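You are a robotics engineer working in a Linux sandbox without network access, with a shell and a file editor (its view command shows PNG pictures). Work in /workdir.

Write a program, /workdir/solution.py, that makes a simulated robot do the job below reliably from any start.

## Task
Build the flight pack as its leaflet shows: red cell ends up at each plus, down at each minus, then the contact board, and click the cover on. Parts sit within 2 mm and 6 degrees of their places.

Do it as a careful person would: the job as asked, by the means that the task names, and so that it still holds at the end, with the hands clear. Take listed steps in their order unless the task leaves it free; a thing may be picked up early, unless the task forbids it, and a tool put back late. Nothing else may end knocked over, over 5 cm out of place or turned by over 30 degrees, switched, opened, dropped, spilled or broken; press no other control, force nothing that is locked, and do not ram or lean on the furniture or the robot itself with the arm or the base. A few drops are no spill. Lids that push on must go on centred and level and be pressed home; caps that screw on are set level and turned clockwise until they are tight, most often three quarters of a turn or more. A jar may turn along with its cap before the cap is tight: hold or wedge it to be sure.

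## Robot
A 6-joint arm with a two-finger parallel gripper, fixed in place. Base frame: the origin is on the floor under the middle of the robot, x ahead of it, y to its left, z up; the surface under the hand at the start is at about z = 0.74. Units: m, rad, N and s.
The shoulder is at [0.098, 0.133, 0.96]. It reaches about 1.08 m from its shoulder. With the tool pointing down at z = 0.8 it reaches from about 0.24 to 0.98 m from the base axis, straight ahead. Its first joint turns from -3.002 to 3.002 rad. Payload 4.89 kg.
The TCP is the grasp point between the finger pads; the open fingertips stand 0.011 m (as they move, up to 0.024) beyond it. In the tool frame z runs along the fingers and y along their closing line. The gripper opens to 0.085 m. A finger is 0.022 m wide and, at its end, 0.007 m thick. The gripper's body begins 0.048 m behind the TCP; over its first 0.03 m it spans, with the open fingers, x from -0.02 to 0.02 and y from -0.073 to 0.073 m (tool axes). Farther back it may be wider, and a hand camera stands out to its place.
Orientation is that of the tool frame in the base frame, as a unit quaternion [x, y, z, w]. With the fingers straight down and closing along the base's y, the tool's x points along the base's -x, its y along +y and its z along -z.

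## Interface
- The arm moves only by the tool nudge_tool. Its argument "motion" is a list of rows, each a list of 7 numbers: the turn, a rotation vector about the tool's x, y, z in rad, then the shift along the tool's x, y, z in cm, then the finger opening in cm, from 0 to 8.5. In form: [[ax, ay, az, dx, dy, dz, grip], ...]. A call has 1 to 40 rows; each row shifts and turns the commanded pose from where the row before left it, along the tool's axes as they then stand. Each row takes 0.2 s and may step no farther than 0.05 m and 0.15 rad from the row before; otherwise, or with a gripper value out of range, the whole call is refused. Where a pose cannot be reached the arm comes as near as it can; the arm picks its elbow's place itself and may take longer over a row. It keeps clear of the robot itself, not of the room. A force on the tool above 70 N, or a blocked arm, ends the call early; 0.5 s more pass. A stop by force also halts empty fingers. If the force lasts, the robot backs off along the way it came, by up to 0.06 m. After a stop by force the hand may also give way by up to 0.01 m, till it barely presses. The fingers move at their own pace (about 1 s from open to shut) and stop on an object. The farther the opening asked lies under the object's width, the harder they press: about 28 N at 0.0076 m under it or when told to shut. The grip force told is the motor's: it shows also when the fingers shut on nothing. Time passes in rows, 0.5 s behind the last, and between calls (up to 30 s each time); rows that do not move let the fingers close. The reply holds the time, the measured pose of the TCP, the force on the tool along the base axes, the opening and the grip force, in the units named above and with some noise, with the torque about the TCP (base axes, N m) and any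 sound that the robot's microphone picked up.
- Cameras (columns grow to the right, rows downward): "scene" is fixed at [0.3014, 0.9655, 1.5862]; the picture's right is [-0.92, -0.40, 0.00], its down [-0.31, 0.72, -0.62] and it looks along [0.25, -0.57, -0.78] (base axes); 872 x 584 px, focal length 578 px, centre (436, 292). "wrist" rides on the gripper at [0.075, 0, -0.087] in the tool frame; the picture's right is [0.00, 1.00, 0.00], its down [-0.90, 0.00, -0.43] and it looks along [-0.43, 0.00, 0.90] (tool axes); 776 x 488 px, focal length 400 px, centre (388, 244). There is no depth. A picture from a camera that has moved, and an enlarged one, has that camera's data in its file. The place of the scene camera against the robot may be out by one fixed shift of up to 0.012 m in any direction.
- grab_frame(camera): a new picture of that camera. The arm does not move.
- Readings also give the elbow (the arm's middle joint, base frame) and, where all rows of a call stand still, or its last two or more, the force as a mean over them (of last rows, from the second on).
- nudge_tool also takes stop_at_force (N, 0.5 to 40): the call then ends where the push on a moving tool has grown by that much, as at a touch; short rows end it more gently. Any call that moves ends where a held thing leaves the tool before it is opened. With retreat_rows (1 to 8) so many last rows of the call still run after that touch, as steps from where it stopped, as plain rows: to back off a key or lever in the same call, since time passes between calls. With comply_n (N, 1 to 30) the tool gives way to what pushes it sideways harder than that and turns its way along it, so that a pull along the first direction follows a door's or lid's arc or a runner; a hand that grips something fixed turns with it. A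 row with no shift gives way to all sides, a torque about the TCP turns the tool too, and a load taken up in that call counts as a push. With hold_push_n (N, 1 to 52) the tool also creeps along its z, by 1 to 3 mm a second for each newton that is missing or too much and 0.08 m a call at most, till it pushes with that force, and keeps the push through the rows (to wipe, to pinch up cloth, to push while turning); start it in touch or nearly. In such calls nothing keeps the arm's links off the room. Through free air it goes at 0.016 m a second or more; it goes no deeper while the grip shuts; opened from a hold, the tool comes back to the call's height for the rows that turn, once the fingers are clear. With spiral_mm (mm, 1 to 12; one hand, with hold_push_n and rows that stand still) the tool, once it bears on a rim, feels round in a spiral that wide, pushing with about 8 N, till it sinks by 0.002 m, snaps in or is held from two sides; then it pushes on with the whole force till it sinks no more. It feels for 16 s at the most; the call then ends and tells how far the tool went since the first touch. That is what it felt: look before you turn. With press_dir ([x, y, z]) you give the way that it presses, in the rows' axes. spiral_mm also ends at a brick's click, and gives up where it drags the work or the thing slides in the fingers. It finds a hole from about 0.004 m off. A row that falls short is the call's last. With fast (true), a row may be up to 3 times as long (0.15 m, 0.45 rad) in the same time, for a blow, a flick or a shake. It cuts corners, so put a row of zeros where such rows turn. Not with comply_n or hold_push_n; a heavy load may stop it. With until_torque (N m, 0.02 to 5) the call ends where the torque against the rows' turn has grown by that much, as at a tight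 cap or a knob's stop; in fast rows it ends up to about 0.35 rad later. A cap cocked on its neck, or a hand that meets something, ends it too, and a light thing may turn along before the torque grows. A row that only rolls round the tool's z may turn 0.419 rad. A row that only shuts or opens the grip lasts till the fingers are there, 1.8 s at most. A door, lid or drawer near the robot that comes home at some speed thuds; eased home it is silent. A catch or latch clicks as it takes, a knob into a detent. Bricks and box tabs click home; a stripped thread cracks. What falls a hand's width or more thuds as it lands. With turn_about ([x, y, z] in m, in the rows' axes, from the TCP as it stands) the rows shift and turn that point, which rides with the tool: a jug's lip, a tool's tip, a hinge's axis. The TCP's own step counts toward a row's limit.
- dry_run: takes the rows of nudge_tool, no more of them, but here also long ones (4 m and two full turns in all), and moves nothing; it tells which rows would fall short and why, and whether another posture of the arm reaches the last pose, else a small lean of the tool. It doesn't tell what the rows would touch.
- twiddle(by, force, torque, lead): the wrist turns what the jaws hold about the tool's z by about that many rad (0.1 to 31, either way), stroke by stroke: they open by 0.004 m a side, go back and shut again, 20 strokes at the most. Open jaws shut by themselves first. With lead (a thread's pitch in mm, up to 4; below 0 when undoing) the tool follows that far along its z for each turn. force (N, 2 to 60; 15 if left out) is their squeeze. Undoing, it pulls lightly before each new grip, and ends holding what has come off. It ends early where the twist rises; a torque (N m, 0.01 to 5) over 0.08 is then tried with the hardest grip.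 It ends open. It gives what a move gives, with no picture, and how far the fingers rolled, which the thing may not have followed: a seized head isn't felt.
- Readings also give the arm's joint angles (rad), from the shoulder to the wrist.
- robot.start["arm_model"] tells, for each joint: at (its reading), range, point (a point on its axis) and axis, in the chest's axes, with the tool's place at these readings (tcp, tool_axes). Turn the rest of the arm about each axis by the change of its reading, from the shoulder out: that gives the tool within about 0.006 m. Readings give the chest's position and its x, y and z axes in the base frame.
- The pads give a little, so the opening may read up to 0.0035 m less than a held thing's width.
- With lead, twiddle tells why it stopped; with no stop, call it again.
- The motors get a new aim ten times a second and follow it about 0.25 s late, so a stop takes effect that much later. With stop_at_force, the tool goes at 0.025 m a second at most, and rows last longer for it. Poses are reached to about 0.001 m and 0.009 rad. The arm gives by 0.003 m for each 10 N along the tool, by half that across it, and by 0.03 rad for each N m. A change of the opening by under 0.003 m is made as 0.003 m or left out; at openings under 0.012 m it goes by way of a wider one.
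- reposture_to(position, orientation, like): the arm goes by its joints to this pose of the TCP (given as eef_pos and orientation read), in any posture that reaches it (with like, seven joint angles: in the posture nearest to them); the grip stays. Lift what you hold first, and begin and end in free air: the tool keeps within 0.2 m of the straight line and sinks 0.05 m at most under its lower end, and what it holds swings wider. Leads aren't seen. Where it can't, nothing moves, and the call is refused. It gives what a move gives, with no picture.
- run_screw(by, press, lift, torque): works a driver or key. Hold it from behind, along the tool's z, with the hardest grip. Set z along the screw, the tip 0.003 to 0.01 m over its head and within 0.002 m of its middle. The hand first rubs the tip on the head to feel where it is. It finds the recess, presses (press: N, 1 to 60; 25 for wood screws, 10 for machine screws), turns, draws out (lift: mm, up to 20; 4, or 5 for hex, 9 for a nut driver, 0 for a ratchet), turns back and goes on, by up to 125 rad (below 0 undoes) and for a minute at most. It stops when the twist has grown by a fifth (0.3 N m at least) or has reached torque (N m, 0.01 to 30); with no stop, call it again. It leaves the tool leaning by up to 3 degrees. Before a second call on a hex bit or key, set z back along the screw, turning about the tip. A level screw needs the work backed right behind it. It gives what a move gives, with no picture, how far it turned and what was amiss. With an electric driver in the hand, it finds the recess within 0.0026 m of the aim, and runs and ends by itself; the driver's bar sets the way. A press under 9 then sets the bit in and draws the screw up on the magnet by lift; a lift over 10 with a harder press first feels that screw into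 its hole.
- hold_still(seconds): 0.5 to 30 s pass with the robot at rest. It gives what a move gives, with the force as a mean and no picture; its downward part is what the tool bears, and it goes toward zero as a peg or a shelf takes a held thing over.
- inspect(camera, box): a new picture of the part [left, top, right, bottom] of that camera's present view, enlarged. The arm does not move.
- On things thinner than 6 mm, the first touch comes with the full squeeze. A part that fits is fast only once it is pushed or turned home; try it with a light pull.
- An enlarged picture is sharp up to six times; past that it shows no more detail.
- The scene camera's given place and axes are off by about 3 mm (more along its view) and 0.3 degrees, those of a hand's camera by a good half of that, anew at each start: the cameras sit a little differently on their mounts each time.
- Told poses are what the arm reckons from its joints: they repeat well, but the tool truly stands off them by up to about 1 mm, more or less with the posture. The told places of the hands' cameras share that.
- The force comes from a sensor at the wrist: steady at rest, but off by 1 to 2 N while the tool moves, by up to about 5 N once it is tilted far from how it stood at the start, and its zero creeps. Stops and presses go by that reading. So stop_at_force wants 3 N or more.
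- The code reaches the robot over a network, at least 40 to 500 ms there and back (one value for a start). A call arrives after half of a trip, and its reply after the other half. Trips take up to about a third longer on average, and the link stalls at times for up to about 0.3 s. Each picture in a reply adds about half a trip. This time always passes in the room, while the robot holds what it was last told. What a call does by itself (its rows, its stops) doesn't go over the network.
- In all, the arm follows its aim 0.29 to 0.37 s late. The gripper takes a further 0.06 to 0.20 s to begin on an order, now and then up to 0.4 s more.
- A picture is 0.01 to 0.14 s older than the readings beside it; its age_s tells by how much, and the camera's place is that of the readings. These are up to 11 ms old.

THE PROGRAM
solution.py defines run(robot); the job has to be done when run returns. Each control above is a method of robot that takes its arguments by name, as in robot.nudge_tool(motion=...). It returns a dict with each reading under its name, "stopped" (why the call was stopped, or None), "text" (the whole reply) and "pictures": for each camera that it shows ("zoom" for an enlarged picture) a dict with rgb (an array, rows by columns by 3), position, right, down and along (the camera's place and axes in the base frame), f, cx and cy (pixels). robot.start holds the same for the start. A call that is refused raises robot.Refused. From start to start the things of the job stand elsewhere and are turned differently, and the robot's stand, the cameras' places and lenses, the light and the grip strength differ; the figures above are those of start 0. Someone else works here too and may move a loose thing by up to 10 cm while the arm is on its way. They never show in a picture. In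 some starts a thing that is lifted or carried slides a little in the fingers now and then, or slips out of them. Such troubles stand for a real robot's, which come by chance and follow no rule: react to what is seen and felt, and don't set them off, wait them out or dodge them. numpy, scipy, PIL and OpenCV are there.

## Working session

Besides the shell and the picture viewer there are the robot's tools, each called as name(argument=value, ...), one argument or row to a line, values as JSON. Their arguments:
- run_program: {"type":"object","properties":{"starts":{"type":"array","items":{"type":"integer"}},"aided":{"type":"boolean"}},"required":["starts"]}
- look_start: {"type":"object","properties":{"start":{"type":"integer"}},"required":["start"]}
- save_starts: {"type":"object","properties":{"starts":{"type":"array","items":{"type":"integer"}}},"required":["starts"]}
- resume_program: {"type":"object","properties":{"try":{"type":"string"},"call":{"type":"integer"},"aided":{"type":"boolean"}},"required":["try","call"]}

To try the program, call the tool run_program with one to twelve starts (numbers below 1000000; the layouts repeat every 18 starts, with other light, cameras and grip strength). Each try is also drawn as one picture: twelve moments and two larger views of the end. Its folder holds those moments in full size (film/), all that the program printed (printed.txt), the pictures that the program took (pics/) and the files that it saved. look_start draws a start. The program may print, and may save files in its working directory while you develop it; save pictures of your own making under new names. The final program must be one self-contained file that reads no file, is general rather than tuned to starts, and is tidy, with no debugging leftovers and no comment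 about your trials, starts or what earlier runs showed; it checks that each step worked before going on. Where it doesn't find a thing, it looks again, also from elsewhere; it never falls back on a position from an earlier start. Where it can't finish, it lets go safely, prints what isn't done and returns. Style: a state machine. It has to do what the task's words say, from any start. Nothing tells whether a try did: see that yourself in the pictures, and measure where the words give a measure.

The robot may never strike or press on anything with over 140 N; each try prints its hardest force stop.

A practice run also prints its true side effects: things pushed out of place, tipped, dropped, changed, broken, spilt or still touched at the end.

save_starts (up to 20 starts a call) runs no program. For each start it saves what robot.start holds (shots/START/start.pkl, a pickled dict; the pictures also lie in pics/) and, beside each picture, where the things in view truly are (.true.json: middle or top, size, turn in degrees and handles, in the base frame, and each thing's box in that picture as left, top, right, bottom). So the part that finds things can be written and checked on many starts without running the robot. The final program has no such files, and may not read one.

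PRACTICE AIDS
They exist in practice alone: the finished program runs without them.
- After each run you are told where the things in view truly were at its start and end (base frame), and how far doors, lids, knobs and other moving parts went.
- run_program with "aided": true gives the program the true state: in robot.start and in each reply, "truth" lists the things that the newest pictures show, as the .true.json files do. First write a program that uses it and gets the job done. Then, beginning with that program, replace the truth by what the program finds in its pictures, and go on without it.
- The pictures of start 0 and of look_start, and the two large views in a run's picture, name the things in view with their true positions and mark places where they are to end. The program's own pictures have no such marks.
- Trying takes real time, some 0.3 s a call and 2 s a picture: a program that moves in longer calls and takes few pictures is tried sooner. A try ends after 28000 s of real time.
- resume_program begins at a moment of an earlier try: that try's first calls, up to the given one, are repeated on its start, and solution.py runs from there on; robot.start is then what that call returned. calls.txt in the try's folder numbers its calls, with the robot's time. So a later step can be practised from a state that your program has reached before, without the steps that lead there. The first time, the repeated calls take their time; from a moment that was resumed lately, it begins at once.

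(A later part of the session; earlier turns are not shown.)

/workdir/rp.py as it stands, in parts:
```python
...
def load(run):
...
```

run_program(
  starts=[6013,6014,6015,6016,6017,6018,6019,6020,6021,6022,6023,6024],
)

```text
start 6013: the program ran to its end; ended at 620 s after 246 calls; force stops 0; side effects: none; picture: runs/036_start6013/film.png
truly, at the start (base frame, m): purple lithium cell middle [0.436, 0.603, 0.775], turned 58.0 degrees; purple lithium cell middle [0.451, 0.185, 0.775], turned 177.0 degrees; purple lithium cell middle [0.542, 0.655, 0.781], turned -10.0 degrees; purple lithium cell middle [0.532, 0.602, 0.781], turned -10.0 degrees; purple lithium cell middle [0.579, 0.716, 0.781], turned 112.0 degrees; purple lithium cell middle [0.652, 0.652, 0.753], turned -115.0 degrees; purple lithium cell middle [0.51, 0.251, 0.781], turned 0.0 degrees; purple lithium cell middle [0.564, 0.251, 0.781], turned 0.0 degrees; purple lithium cell middle [0.511, 0.514, 0.775], turned -21.0 degrees; purple lithium cell middle [0.532, 0.311, 0.775], turned 132.0 degrees; purple lithium cell middle [0.51, 0.143, 0.781], turned 0.0 degrees; purple lithium cell middle [0.564, 0.143, 0.781], turned 0.0 degrees; green contact board middle [0.724, 0.533, 0.759], turned 82.0 degrees; pack cover middle [0.696, 0.231, 0.767], turned -98.0 degrees; green signal lead middle [0.652, 0.04, 0.743]; green cell stand middle [0.537, 0.197, 0.752], turned -90.0 degrees
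truly, at the end (base frame, m): pack cover middle [0.598, 0.41, 0.807], turned -90.0 degrees; cell case middle [0.598, 0.41, 0.782], turned -90.0 degrees; contact board rest middle [0.687, 0.562, 0.748], turned -94.0 degrees; flight pack leaflet middle [0.91, 0.485, 0.873], turned -99.0 degrees; green cell stand middle [0.537, 0.197, 0.752], turned -90.0 degrees; white cell stand middle [0.568, 0.65, 0.752], turned -100.0 degrees; green signal plug middle [0.761, 0.062, 0.746], turned -90.0 degrees; green signal lead middle [0.652, 0.04, 0.743]
The pack is built.

start 6014: the program ran to its end; ended at 517 s after 226 calls; force stops 0; side effects: none; picture: runs/036_start6014/film.png
truly, at the start (base frame, m): purple lithium cell middle [0.57, 0.745, 0.775], turned 68.0 degrees; purple lithium cell middle [0.562, 0.239, 0.775], turned -103.0 degrees; purple lithium cell middle [0.556, 0.578, 0.781], turned -7.0 degrees; purple lithium cell middle [0.549, 0.524, 0.781], turned -7.0 degrees; purple lithium cell middle [0.699, 0.608, 0.775], turned -66.0 degrees; purple lithium cell middle [0.609, 0.571, 0.781], turned -7.0 degrees; purple lithium cell middle [0.61, 0.251, 0.781], turned 0.0 degrees; purple lithium cell middle [0.664, 0.251, 0.781], turned 0.0 degrees; purple lithium cell middle [0.587, 0.447, 0.775], turned -92.0 degrees; purple lithium cell middle [0.745, 0.227, 0.775], turned 157.0 degrees; purple lithium cell middle [0.61, 0.143, 0.781], turned 0.0 degrees; purple lithium cell middle [0.664, 0.143, 0.781], turned 0.0 degrees; green contact board middle [0.83, 0.542, 0.764], turned 94.0 degrees; pack cover middle [0.834, 0.226, 0.767], turned -90.0 degrees; green signal lead middle [0.752, 0.04, 0.743]; green cell stand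 middle [0.637, 0.197, 0.752], turned -90.0 degrees
truly, at the end (base frame, m): pack cover middle [0.698, 0.41, 0.807], turned -90.0 degrees; cell case middle [0.698, 0.41, 0.782], turned -90.0 degrees; contact board rest middle [0.813, 0.518, 0.748], turned -64.0 degrees; white cell stand middle [0.582, 0.575, 0.752], turned -97.0 degrees; green cell stand middle [0.637, 0.197, 0.752], turned -90.0 degrees; flight pack leaflet middle [1.037, 0.408, 0.873], turned -95.0 degrees; green signal plug middle [0.861, 0.062, 0.746], turned -90.0 degrees; green signal lead middle [0.752, 0.04, 0.743]
The pack is built.

start 6015: the program ran to its end; ended at 592 s after 249 calls; force stops 0; side effects: none; picture: runs/036_start6015/film.png
truly, at the start (base frame, m): purple lithium cell middle [0.526, 0.642, 0.781], turned 88.0 degrees; purple lithium cell middle [0.487, 0.205, 0.775], turned 128.0 degrees; purple lithium cell middle [0.505, 0.561, 0.781], turned 13.0 degrees; purple lithium cell middle [0.517, 0.509, 0.781], turned 13.0 degrees; purple lithium cell middle [0.587, 0.683, 0.775], turned 67.0 degrees; purple lithium cell middle [0.696, 0.624, 0.775], turned 95.0 degrees; purple lithium cell middle [0.569, 0.162, 0.781], turned -3.0 degrees; purple lithium cell middle [0.623, 0.159, 0.781], turned -3.0 degrees; purple lithium cell middle [0.583, 0.543, 0.781], turned 163.0 degrees; purple lithium cell middle [0.621, 0.105, 0.781], turned -3.0 degrees; purple lithium cell middle [0.564, 0.054, 0.781], turned -3.0 degrees; purple lithium cell middle [0.618, 0.051, 0.781], turned -3.0 degrees; green contact board middle [0.77, 0.485, 0.764], turned -87.0 degrees; pack cover middle [0.742, 0.18, 0.767], turned -95.0 degrees; yellow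 signal lead middle [0.702, -0.1, 0.743]; green signal lead middle [0.702, -0.01, 0.743]
truly, at the end (base frame, m): pack cover middle [0.648, 0.36, 0.807], turned -90.0 degrees; cell case middle [0.648, 0.36, 0.782], turned -90.0 degrees; contact board rest middle [0.77, 0.485, 0.748], turned -87.0 degrees; flight pack leaflet middle [0.97, 0.283, 0.873], turned -106.0 degrees; white cell stand middle [0.532, 0.567, 0.752], turned -77.0 degrees; green cell stand middle [0.594, 0.107, 0.752], turned -93.0 degrees; green signal plug middle [0.811, 0.012, 0.746], turned -90.0 degrees; green signal lead middle [0.702, -0.01, 0.743]
LOOK_CLOSELY: something has come to stand near the contact board
The pack is built.

start 6016: the program ran to its end; ended at 462 s after 231 calls; force stops 0; side effects: none; picture: runs/036_start6016/film.png
truly, at the start (base frame, m): purple lithium cell middle [0.514, 0.472, 0.775], turned -28.0 degrees; purple lithium cell middle [0.546, 0.202, 0.775], turned -135.0 degrees; purple lithium cell middle [0.572, 0.48, 0.781], turned 0.0 degrees; purple lithium cell middle [0.571, 0.426, 0.781], turned 0.0 degrees; purple lithium cell middle [0.749, 0.578, 0.775], turned -145.0 degrees; purple lithium cell middle [0.626, 0.479, 0.781], turned 0.0 degrees; purple lithium cell middle [0.65, 0.159, 0.781], turned 5.0 degrees; purple lithium cell middle [0.704, 0.165, 0.781], turned 5.0 degrees; purple lithium cell middle [0.778, 0.504, 0.775], turned -146.0 degrees; purple lithium cell middle [0.686, 0.124, 0.781], turned 136.0 degrees; purple lithium cell middle [0.66, 0.052, 0.781], turned 5.0 degrees; purple lithium cell middle [0.714, 0.057, 0.781], turned 5.0 degrees; green contact board middle [0.885, 0.339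, 0.764], turned -92.0 degrees; pack cover middle [0.808, 0.145, 0.767], turned -92.0 degrees; white cell stand middle [0.599, 0.48, 0.752], turned -90.0 degrees
truly, at the end (base frame, m): pack cover middle [0.697, 0.309, 0.807], turned -90.0 degrees; cell case middle [0.697, 0.309, 0.782], turned -90.0 degrees; contact board rest middle [0.864, 0.381, 0.748], turned -69.0 degrees; green cell stand middle [0.682, 0.108, 0.752], turned -85.0 degrees; white cell stand middle [0.599, 0.48, 0.752], turned -90.0 degrees; flight pack leaflet middle [1.031, 0.215, 0.873], turned -91.0 degrees; green signal plug middle [0.861, -0.038, 0.746], turned -90.0 degrees; green signal lead middle [0.752, -0.06, 0.743]
The pack is built.

start 6017: the program ran to its end; ended at 549 s after 242 calls; force stops 0; side effects: none; picture: runs/036_start6017/film.png
truly, at the start (base frame, m): purple lithium cell middle [0.523, 0.741, 0.75], turned -159.0 degrees; purple lithium cell middle [0.5, 0.193, 0.775], turned 98.0 degrees; purple lithium cell middle [0.53, 0.624, 0.781], turned -19.0 degrees; purple lithium cell middle [0.513, 0.573, 0.781], turned -19.0 degrees; purple lithium cell middle [0.544, 0.756, 0.775], turned 3.0 degrees; purple lithium cell middle [0.66, 0.717, 0.775], turned -172.0 degrees; purple lithium cell middle [0.56, 0.251, 0.781], turned 0.0 degrees; purple lithium cell middle [0.614, 0.251, 0.781], turned 0.0 degrees; purple lithium cell middle [0.679, 0.591, 0.775], turned -23.0 degrees; purple lithium cell middle [0.67, 0.155, 0.775], turned 2.0 degrees; purple lithium cell middle [0.56, 0.143, 0.781], turned 0.0 degrees; purple lithium cell middle [0.614, 0.143, 0.781], turned 0.0 degrees; green contact board middle [0.772,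 0.581, 0.764], turned 81.0 degrees; pack cover middle [0.749, 0.366, 0.767], turned 75.0 degrees; green cell stand middle [0.587, 0.197, 0.752], turned -90.0 degrees
truly, at the end (base frame, m): pack cover middle [0.647, 0.41, 0.807], turned -90.0 degrees; cell case middle [0.647, 0.41, 0.782], turned -90.0 degrees; contact board rest middle [0.75, 0.57, 0.748], turned -95.0 degrees; green cell stand middle [0.587, 0.197, 0.752], turned -90.0 degrees; white cell stand middle [0.556, 0.616, 0.752], turned -109.0 degrees; flight pack leaflet middle [0.981, 0.422, 0.873], turned -82.0 degrees; green signal plug middle [0.811, 0.062, 0.746], turned -90.0 degrees; green signal lead middle [0.702, 0.04, 0.743]
The pack is built.

start 6018: the program ran to its end; ended at 620 s after 277 calls; force stops 0; side effects: none; picture: runs/036_start6018/film.png
truly, at the start (base frame, m): purple lithium cell middle [0.589, 0.704, 0.775], turned 96.0 degrees; purple lithium cell middle [0.499, 0.323, 0.775], turned 95.0 degrees; purple lithium cell middle [0.501, 0.511, 0.781], turned -7.0 degrees; purple lithium cell middle [0.494, 0.457, 0.781], turned -7.0 degrees; purple lithium cell middle [0.768, 0.674, 0.775], turned -35.0 degrees; purple lithium cell middle [0.622, 0.648, 0.775], turned 28.0 degrees; purple lithium cell middle [0.55, 0.225, 0.781], turned 3.0 degrees; purple lithium cell middle [0.604, 0.228, 0.781], turned 3.0 degrees; purple lithium cell middle [0.617, 0.588, 0.775], turned -158.0 degrees; purple lithium cell middle [0.705, 0.14, 0.775], turned 11.0 degrees; purple lithium cell middle [0.555, 0.117, 0.781], turned 3.0 degrees; purple lithium cell middle [0.609, 0.12, 0.781], turned 3.0 degrees; green contact board middle [0.811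, 0.492, 0.761], turned -91.0 degrees; pack cover middle [0.782, 0.288, 0.767], turned -79.0 degrees; white cell stand middle [0.527, 0.507, 0.752], turned -97.0 degrees; green cell stand middle [0.579, 0.173, 0.752], turned -87.0 degrees
truly, at the end (base frame, m): pack cover middle [0.647, 0.411, 0.807], turned -90.0 degrees; cell case middle [0.647, 0.411, 0.782], turned -90.0 degrees; contact board rest middle [0.77, 0.502, 0.748], turned -79.0 degrees; white cell stand middle [0.527, 0.507, 0.752], turned -97.0 degrees; green cell stand middle [0.579, 0.173, 0.752], turned -87.0 degrees; flight pack leaflet middle [0.993, 0.449, 0.873], turned -79.0 degrees; green signal plug middle [0.811, 0.062, 0.746], turned -90.0 degrees; green signal lead middle [0.702, 0.04, 0.743]
CARRY: the cell is not in the fingers
INSERT_CELL: the cell did not go into its place
The pack is built.

start 6019: the program ran to its end; ended at 599 s after 258 calls; force stops 0; side effects: none; picture: runs/036_start6019/film.png
truly, at the start (base frame, m): purple lithium cell middle [0.658, 0.644, 0.751], turned -71.0 degrees; purple lithium cell middle [0.558, 0.034, 0.775], turned 125.0 degrees; purple lithium cell middle [0.47, 0.562, 0.781], turned 10.0 degrees; purple lithium cell middle [0.48, 0.508, 0.781], turned 10.0 degrees; purple lithium cell middle [0.644, 0.609, 0.775], turned 3.0 degrees; purple lithium cell middle [0.573, 0.626, 0.75], turned -89.0 degrees; purple lithium cell middle [0.469, 0.275, 0.781], turned 2.0 degrees; purple lithium cell middle [0.523, 0.277, 0.781], turned 2.0 degrees; purple lithium cell middle [0.601, 0.52, 0.775], turned 148.0 degrees; purple lithium cell middle [0.525, 0.223, 0.781], turned 2.0 degrees; purple lithium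 cell middle [0.473, 0.167, 0.781], turned 2.0 degrees; purple lithium cell middle [0.527, 0.169, 0.781], turned 2.0 degrees; green contact board middle [0.707, 0.438, 0.764], turned 84.0 degrees; pack cover middle [0.697, 0.202, 0.767], turned -87.0 degrees; green signal lead middle [0.652, -0.01, 0.743]; yellow signal lead middle [0.652, -0.1, 0.743]
truly, at the end (base frame, m): pack cover middle [0.598, 0.36, 0.807], turned -90.0 degrees; cell case middle [0.598, 0.36, 0.782], turned -90.0 degrees; contact board rest middle [0.678, 0.482, 0.748], turned -88.0 degrees; green cell stand middle [0.498, 0.222, 0.752], turned -88.0 degrees; flight pack leaflet middle [0.881, 0.471, 0.873], turned -91.0 degrees; white cell stand middle [0.497, 0.566, 0.752], turned -80.0 degrees; green signal plug middle [0.761, 0.012, 0.746], turned -90.0 degrees; green signal lead middle [0.652, -0.01, 0.743]
The pack is built.

start 6020: the program ran to its end; ended at 454 s after 225 calls; force stops 0; side effects: none; picture: runs/036_start6020/film.png
truly, at the start (base frame, m): purple lithium cell middle [0.432, 0.607, 0.775], turned 43.0 degrees; purple lithium cell middle [0.379, 0.019, 0.775], turned -136.0 degrees; purple lithium cell middle [0.417, 0.447, 0.781], turned 15.0 degrees; purple lithium cell middle [0.43, 0.395, 0.781], turned 15.0 degrees; purple lithium cell middle [0.689, 0.509, 0.775], turned 140.0 degrees; purple lithium cell middle [0.586, 0.486, 0.775], turned 153.0 degrees; purple lithium cell middle [0.46, 0.101, 0.781], turned 0.0 degrees; purple lithium cell middle [0.514, 0.101, 0.781], turned 0.0 degrees; purple lithium cell middle [0.547, 0.381, 0.775], turned -31.0 degrees; purple lithium cell middle [0.573, 0.085, 0.775],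 turned -153.0 degrees; purple lithium cell middle [0.46, -0.007, 0.781], turned 0.0 degrees; purple lithium cell middle [0.514, -0.007, 0.781], turned 0.0 degrees; green contact board middle [0.651, 0.382, 0.764], turned 83.0 degrees; pack cover middle [0.65, 0.081, 0.767], turned -81.0 degrees; cell case middle [0.547, 0.26, 0.782], turned -90.0 degrees; green cell stand middle [0.487, 0.047, 0.752], turned -90.0 degrees
truly, at the end (base frame, m): pack cover middle [0.547, 0.26, 0.807], turned -90.0 degrees; cell case middle [0.547, 0.26, 0.782], turned -90.0 degrees; contact board rest middle [0.677, 0.374, 0.748], turned -93.0 degrees; green cell stand middle [0.487, 0.047, 0.752], turned -90.0 degrees; white cell stand middle [0.443, 0.454, 0.752], turned -75.0 degrees; flight pack leaflet middle [0.895, 0.265, 0.873], turned -79.0 degrees; green signal lead middle [0.602, -0.11, 0.743]; green signal plug middle [0.711, -0.088, 0.746], turned -90.0 degrees
The pack is built.

start 6021: the program ran to its end; ended at 736 s after 313 calls; force stops 0; side effects: none; picture: runs/036_start6021/film.png
truly, at the start (base frame, m): purple lithium cell middle [0.485, 0.575, 0.775], turned -123.0 degrees; purple lithium cell middle [0.485, 0.172, 0.775], turned 118.0 degrees; purple lithium cell middle [0.559, 0.623, 0.781], turned -1.0 degrees; purple lithium cell middle [0.558, 0.569, 0.781], turned -1.0 degrees; purple lithium cell middle [0.673, 0.665, 0.75], turned -92.0 degrees; purple lithium cell middle [0.73, 0.619, 0.775], turned 153.0 degrees; purple lithium cell middle [0.622, 0.247, 0.781], turned -31.0 degrees; purple lithium cell middle [0.668, 0.219, 0.781], turned -31.0 degrees; purple lithium cell middle [0.532, 0.415, 0.775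], turned -33.0 degrees; purple lithium cell middle [0.64, 0.173, 0.781], turned -31.0 degrees; purple lithium cell middle [0.566, 0.155, 0.781], turned -31.0 degrees; purple lithium cell middle [0.612, 0.127, 0.781], turned -31.0 degrees; green contact board middle [0.813, 0.474, 0.764], turned -74.0 degrees; pack cover middle [0.803, 0.263, 0.767], turned -73.0 degrees; cell case middle [0.647, 0.41, 0.782], turned -90.0 degrees; white cell stand middle [0.586, 0.622, 0.752], turned -91.0 degrees
truly, at the end (base frame, m): pack cover middle [0.647, 0.41, 0.807], turned -90.0 degrees; cell case middle [0.647, 0.41, 0.782], turned -90.0 degrees; contact board rest middle [0.787, 0.435, 0.748], turned -87.0 degrees; green cell stand middle [0.617, 0.187, 0.752], turned -121.0 degrees; white cell stand middle [0.586, 0.622, 0.752], turned -91.0 degrees; flight pack leaflet middle [0.989, 0.46, 0.873], turned -88.0 degrees; green signal plug middle [0.811, 0.062, 0.746], turned -90.0 degrees; green signal lead middle [0.702, 0.04, 0.743]
CARRY: the cell is not in the fingers
CARRY: the cell is not in the fingers
The pack is built.

start 6022: the program ran to its end; ended at 589 s after 267 calls; force stops 0; side effects: none; picture: runs/036_start6022/film.png
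truly, at the start (base frame, m): purple lithium cell middle [0.627, 0.516, 0.775], turned -30.0 degrees; purple lithium cell middle [0.51, 0.064, 0.781], turned -4.0 degrees; purple lithium cell middle [0.51, 0.504, 0.781], turned -3.0 degrees; purple lithium cell middle [0.508, 0.45, 0.781], turned -3.0 degrees; purple lithium cell middle [0.717, 0.621, 0.775], turned 144.0 degrees; purple lithium cell middle [0.685, 0.446, 0.775], turned -154.0 degrees; purple lithium cell middle [0.514, 0.118, 0.781], turned -4.0 degrees; purple lithium cell middle [0.568, 0.115, 0.781], turned -4.0 degrees; purple lithium cell middle [0.621, 0.458, 0.75], turned -94.0 degrees; purple lithium cell middle [0.569, 0.188, 0.775], turned -35.0 degrees; purple lithium cell middle [0.507, 0.01, 0.781], turned -4.0 degrees; purple lithium cell middle [0.561, 0.007, 0.781], turned -4.0 degrees; green contact board middle [0.786, 0.447, 0.764], turned -82.0 degrees; pack cover middle [0.738, 0.208, 0.767], turned 79.0 degrees; white cell stand middle [0.537, 0.503, 0.752], turned -93.0 degrees
truly, at the end (base frame, m): pack cover middle [0.648, 0.31, 0.807], turned -90.0 degrees; cell case middle [0.648, 0.31, 0.782], turned -90.0 degrees; contact board rest middle [0.786, 0.447, 0.748], turned -82.0 degrees; white cell stand middle [0.537, 0.503, 0.752], turned -93.0 degrees; flight pack leaflet middle [0.969, 0.198, 0.873], turned -85.0 degrees; green cell stand middle [0.537, 0.063, 0.752], turned -94.0 degrees; green signal plug middle [0.811, -0.038, 0.746], turned -90.0 degrees; green signal lead middle [0.702, -0.06, 0.743]
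LOOK_CLOSELY: something has come to stand near the cell
LOOK_CLOSELY: something has come to stand near the contact board
The pack is built.

start 6023: the program ran to its end; ended at 495 s after 233 calls; force stops 0; side effects: none; picture: runs/036_start6023/film.png
truly, at the start (base frame, m): purple lithium cell middle [0.711, 0.701, 0.775], turned 133.0 degrees; purple lithium cell middle [0.539, 0.305, 0.775], turned 139.0 degrees; purple lithium cell middle [0.524, 0.606, 0.781], turned 0.0 degrees; purple lithium cell middle [0.524, 0.552, 0.781], turned 0.0 degrees; purple lithium cell middle [0.597, 0.729, 0.775], turned 37.0 degrees; purple lithium cell middle [0.699, 0.64, 0.775], turned 17.0 degrees; purple lithium cell middle [0.562, 0.238, 0.781], turned -1.0 degrees; purple lithium cell middle [0.616, 0.237, 0.781], turned -1.0 degrees; purple lithium cell middle [0.684, 0.549, 0.775], turned 173.0 degrees; purple lithium cell middle [0.726, 0.274, 0.775], turned -69.0 degrees; purple lithium cell middle [0.561, 0.13, 0.781], turned -1.0 degrees; purple lithium cell middle [0.615, 0.129, 0.781], turned -1.0 degrees; green contact board middle [0.778, 0.454, 0.758], turned 65.0 degrees; pack cover middle [0.793, 0.243, 0.767], turned -90.0 degrees; white cell stand middle [0.551, 0.606, 0.752], turned -90.0 degrees; cell case middle [0.647, 0.41, 0.782], turned -90.0 degrees
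truly, at the end (base frame, m): pack cover middle [0.648, 0.41, 0.807], turned -90.0 degrees; cell case middle [0.648, 0.41, 0.782], turned -90.0 degrees; contact board rest middle [0.749, 0.532, 0.748], turned -90.0 degrees; flight pack leaflet middle [0.96, 0.437, 0.873], turned -93.0 degrees; white cell stand middle [0.551, 0.606, 0.752], turned -90.0 degrees; green cell stand middle [0.589, 0.183, 0.752], turned -91.0 degrees; green signal plug middle [0.811, 0.062, 0.746], turned -90.0 degrees; green signal lead middle [0.702, 0.04, 0.743]
The pack is built.

start 6024: the program ran to its end; ended at 526 s after 222 calls; force stops 0; side effects: none; picture: runs/036_start6024/film.png
truly, at the start (base frame, m): purple lithium cell middle [0.459, 0.748, 0.775], turned -55.0 degrees; purple lithium cell middle [0.454, 0.345, 0.775], turned 65.0 degrees; purple lithium cell middle [0.473, 0.566, 0.781], turned 1.0 degrees; purple lithium cell middle [0.474, 0.512, 0.781], turned 1.0 degrees; purple lithium cell middle [0.54, 0.71, 0.775], turned -61.0 degrees; purple lithium cell middle [0.625, 0.739, 0.775], turned -97.0 degrees; purple lithium cell middle [0.581, 0.257, 0.781], turned -29.0 degrees; purple lithium cell middle [0.628, 0.231, 0.781], turned -29.0 degrees; purple lithium cell middle [0.594, 0.625, 0.775], turned 134.0 degrees; purple lithium cell middle [0.627, 0.191, 0.781], turned 67.0 degrees; purple lithium cell middle [0.528, 0.162, 0.781], turned -29.0 degrees; purple lithium cell middle [0.575, 0.136, 0.781], turned -29.0 degrees; green contact board middle [0.721, 0.556, 0.759], turned -80.0 degrees; pack cover middle [0.714, 0.334, 0.767], turned 84.0 degrees; green cell stand middle [0.578, 0.197, 0.752], turned -119.0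 degrees; cell case middle [0.597, 0.41, 0.782], turned -90.0 degrees
truly, at the end (base frame, m): pack cover middle [0.597, 0.41, 0.807], turned -90.0 degrees; cell case middle [0.597, 0.41, 0.782], turned -90.0 degrees; contact board rest middle [0.681, 0.535, 0.748], turned -85.0 degrees; white cell stand middle [0.5, 0.566, 0.752], turned -89.0 degrees; green cell stand middle [0.578, 0.197, 0.752], turned -119.0 degrees; flight pack leaflet middle [0.915, 0.381, 0.873], turned -93.0 degrees; green signal plug middle [0.761, 0.062, 0.746], turned -90.0 degrees; green signal lead middle [0.652, 0.04, 0.743]
The pack is built.
```

```bash
cd /workdir && python3 - <<'EOF'
import glob,json,cv2,numpy as np,os
rows=[]
for d in sorted(glob.glob('runs/036_start*')):
    zs=sorted(glob.glob(d+'/pics/*_zoom.png'))
    js=[json.load(open(f[:-3]+'json')) for f in zs]; last=np.array(js[-1]['position'])
    same=[f for f,j in zip(zs,js) if np.linalg.norm(np.array(j['position'])-last)<0.012]
    ims=[cv2.resize(cv2.imread(f),(330,208),interpolation=cv2.INTER_AREA) for f in (same[-4 - (d[-4:] in ('6015','6022'))],same[-3],same[-1])]
    row=np.hstack(ims); cv2.putText(row,d[-4:],(4,20),0,0.7,(0,255,255),2); rows.append(row)
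cv2.imwrite('tmp/a.png',np.vstack([np.hstack(rows[i:i+2]) for i in range(0,len(rows),2)]))
d='runs/036_start6018'
zs=sorted(glob.glob(d+'/pics/*_zoom.png'))[4:]
ims=[]
for f in zs:
    im=cv2.resize(cv2.imread(f),(280,176),interpolation=cv2.INTER_AREA); cv2.putText(im,os.path.basename(f)[:3],(4,20),0,0.6,(0,255,255),2); ims.append(im)
while len(ims)%7: ims.append(0*ims[0])
cv2.imwrite('tmp/b.png',np.vstack([np.hstack(ims[i:i+7]) for i in range(0,len(ims),7)]))
EOF
```

```text
(no output)
```

View /workdir/tmp/a.png

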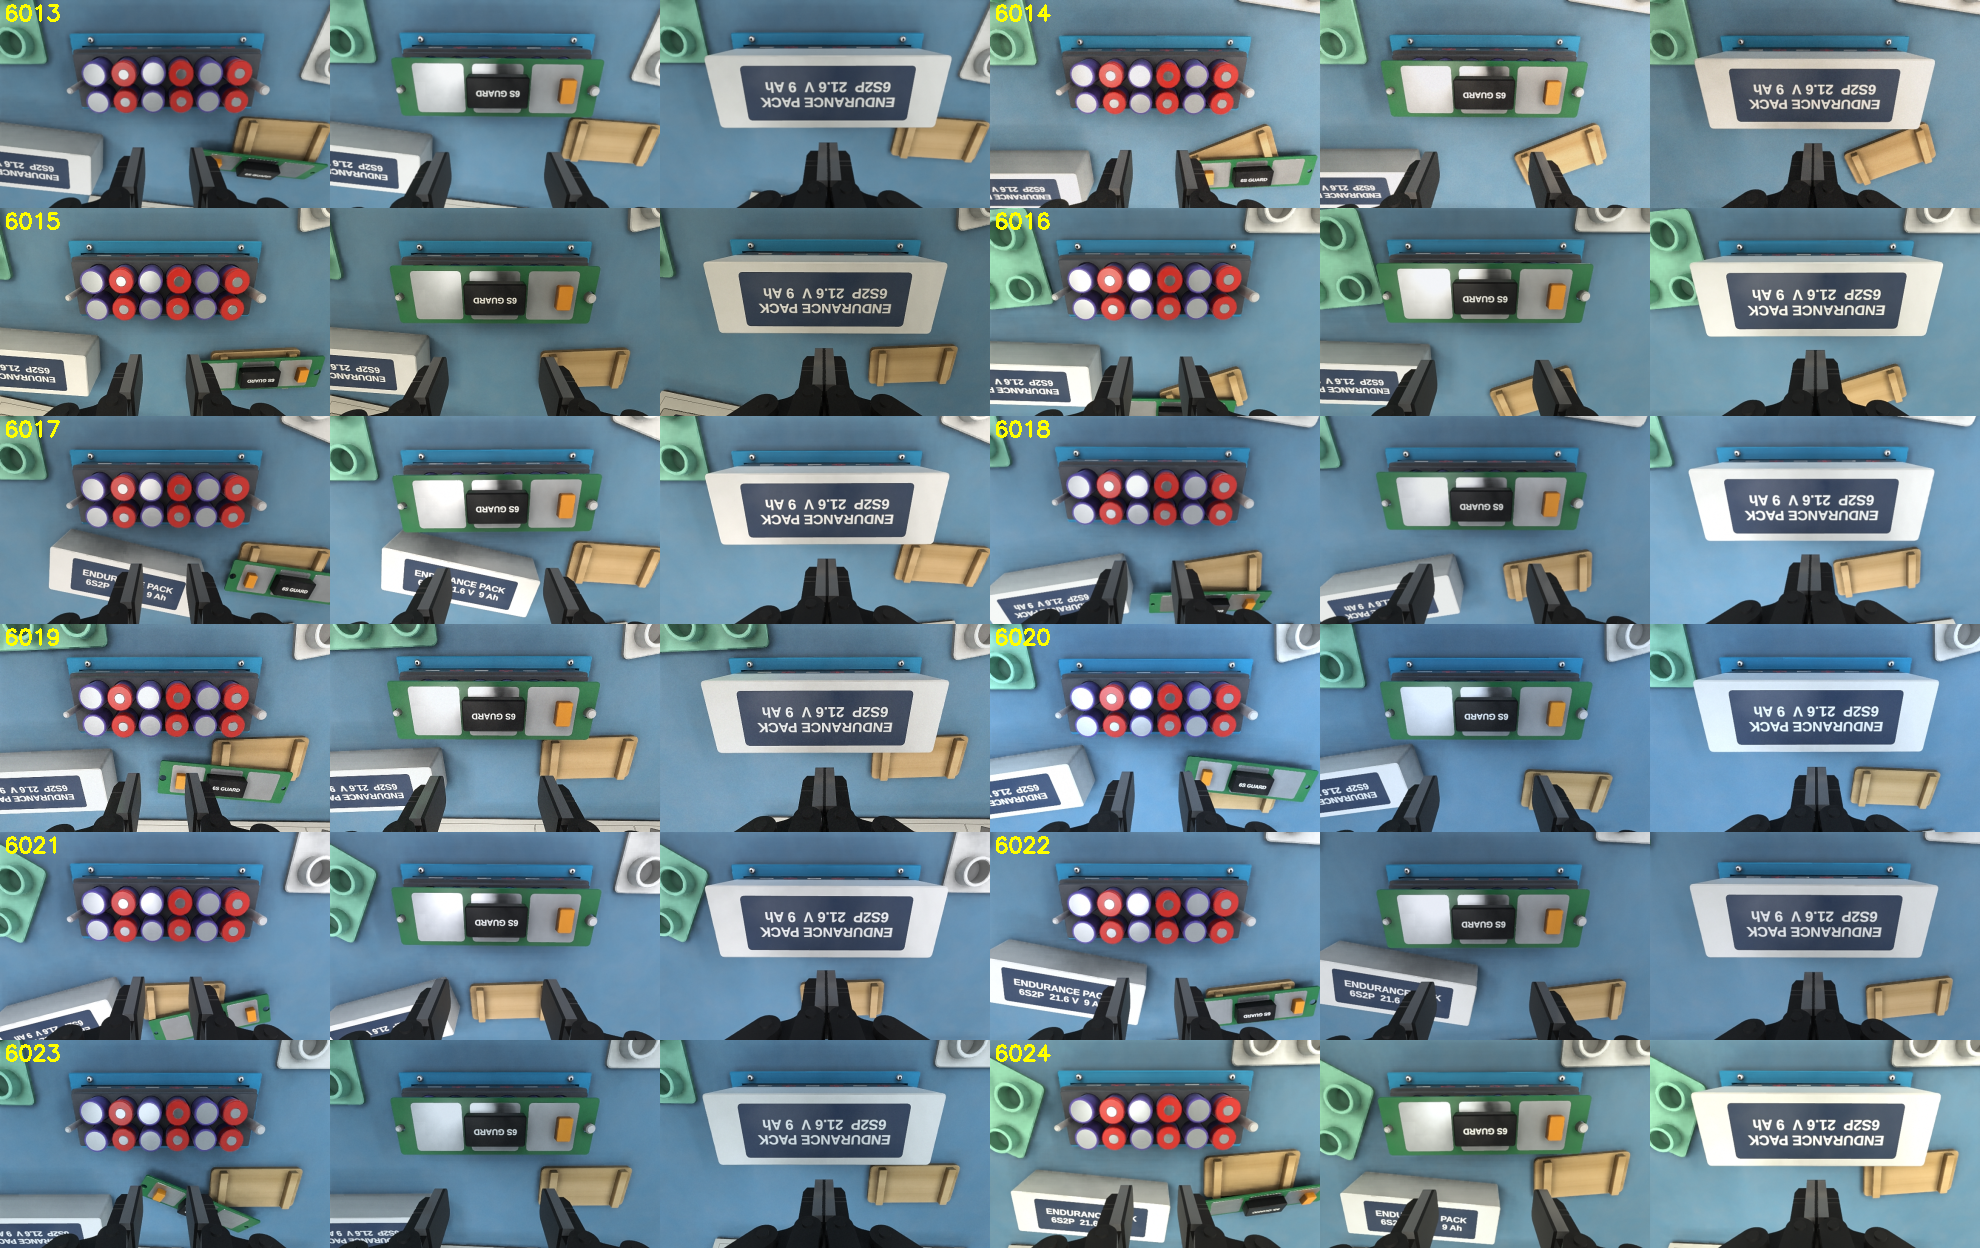

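View /workdir/tmp/b.png

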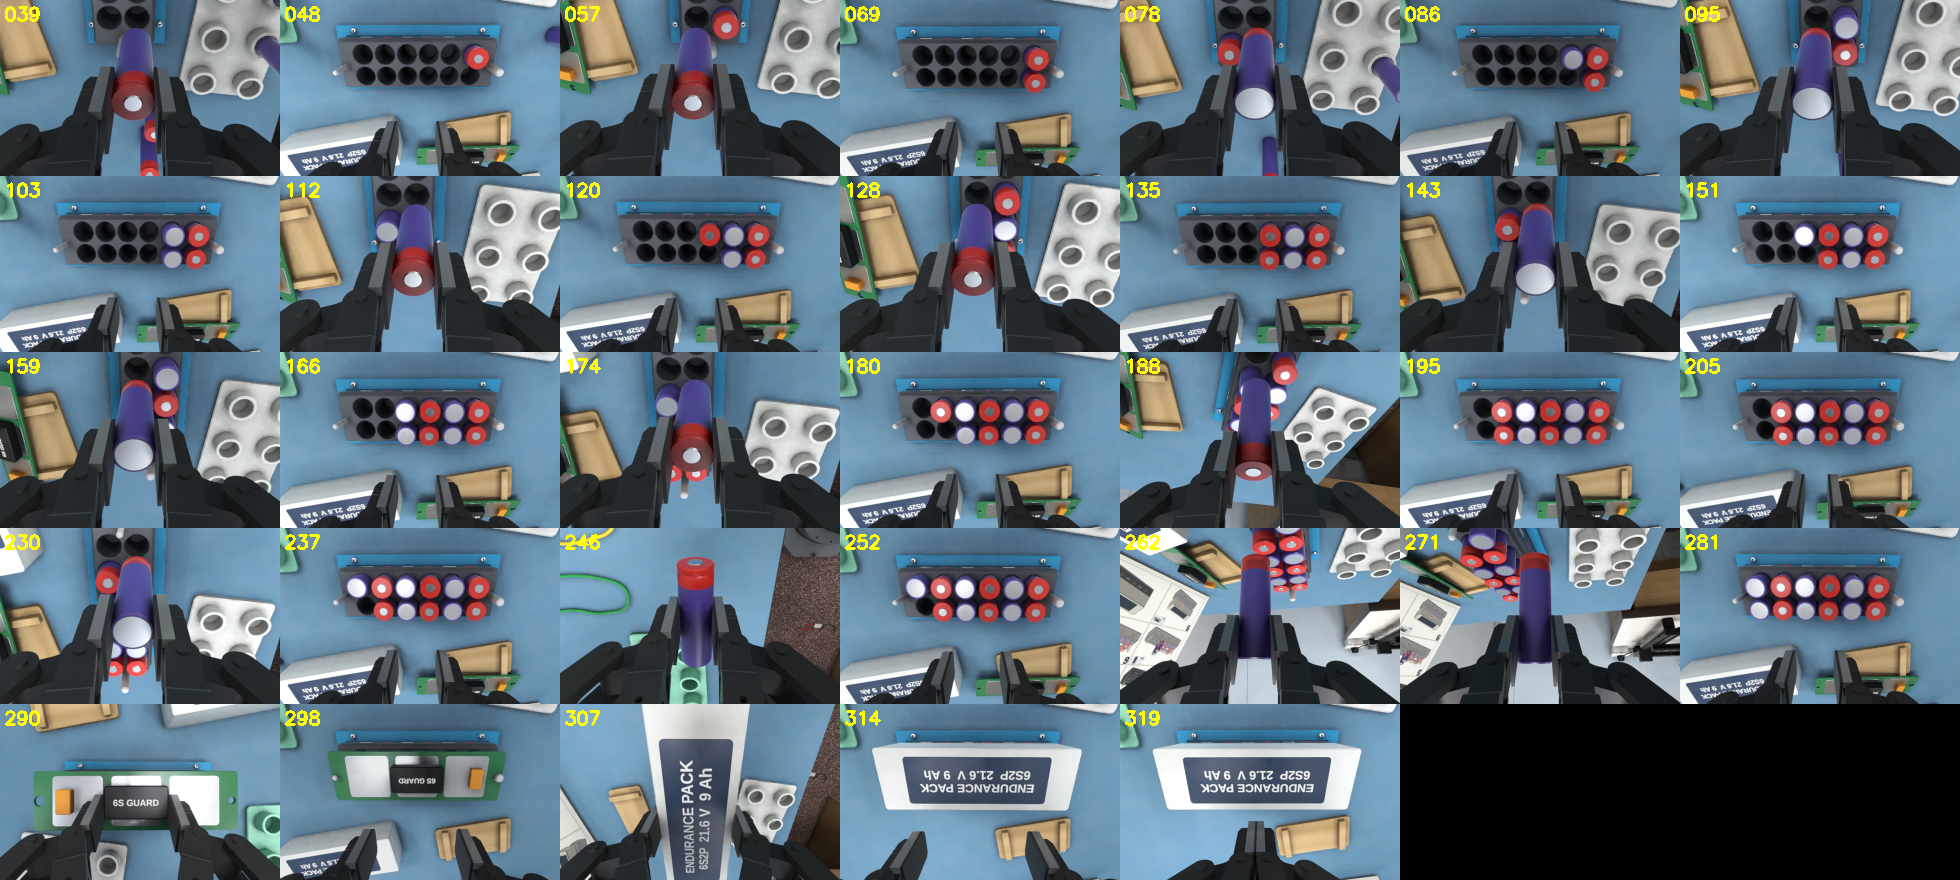

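```bash
cd /workdir && cmp solution.py runs/036_start6024/solution.py && cmp solution.py runs/035_start6001/solution.py && echo "identical to the tested file"; python3 -m py_compile solution.py && echo compiles; grep -nE "open\(|imread|imwrite|pickle|truth|note\(|np\.(load|save)|TODO|debug" solution.py; grep -n "print(" solution.py; grep -nE "^(import|from) " solution.py; grep -c "not in the fingers" runs/03[56]_*/printed.txt | grep -v ":0"
```

```text
identical to the tested file
compiles
1272:                print(f"{state.name}: {trouble}")
1352:        print("The case was not found.")
1524:        print(f"No {self.wanted()[0].name} was found that the hand can take.")
1674:            print(f"The hand could not be taken clear: {refusal}")
1678:        print("The pack is built." if self.complete else f"Not done: {', '.join([*left, 'the cover'])}.")
7:from collections import namedtuple
8:from enum import Enum
9:from functools import lru_cache, partial
10:from itertools import product
12:import cv2
13:import numpy as np
14:from scipy import ndimage
15:from scipy.spatial.transform import Rotation
runs/035_start6007/printed.txt:1
runs/035_start6010/printed.txt:2
runs/035_start6011/printed.txt:3
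runs/036_start6018/printed.txt:1
runs/036_start6021/printed.txt:2
```

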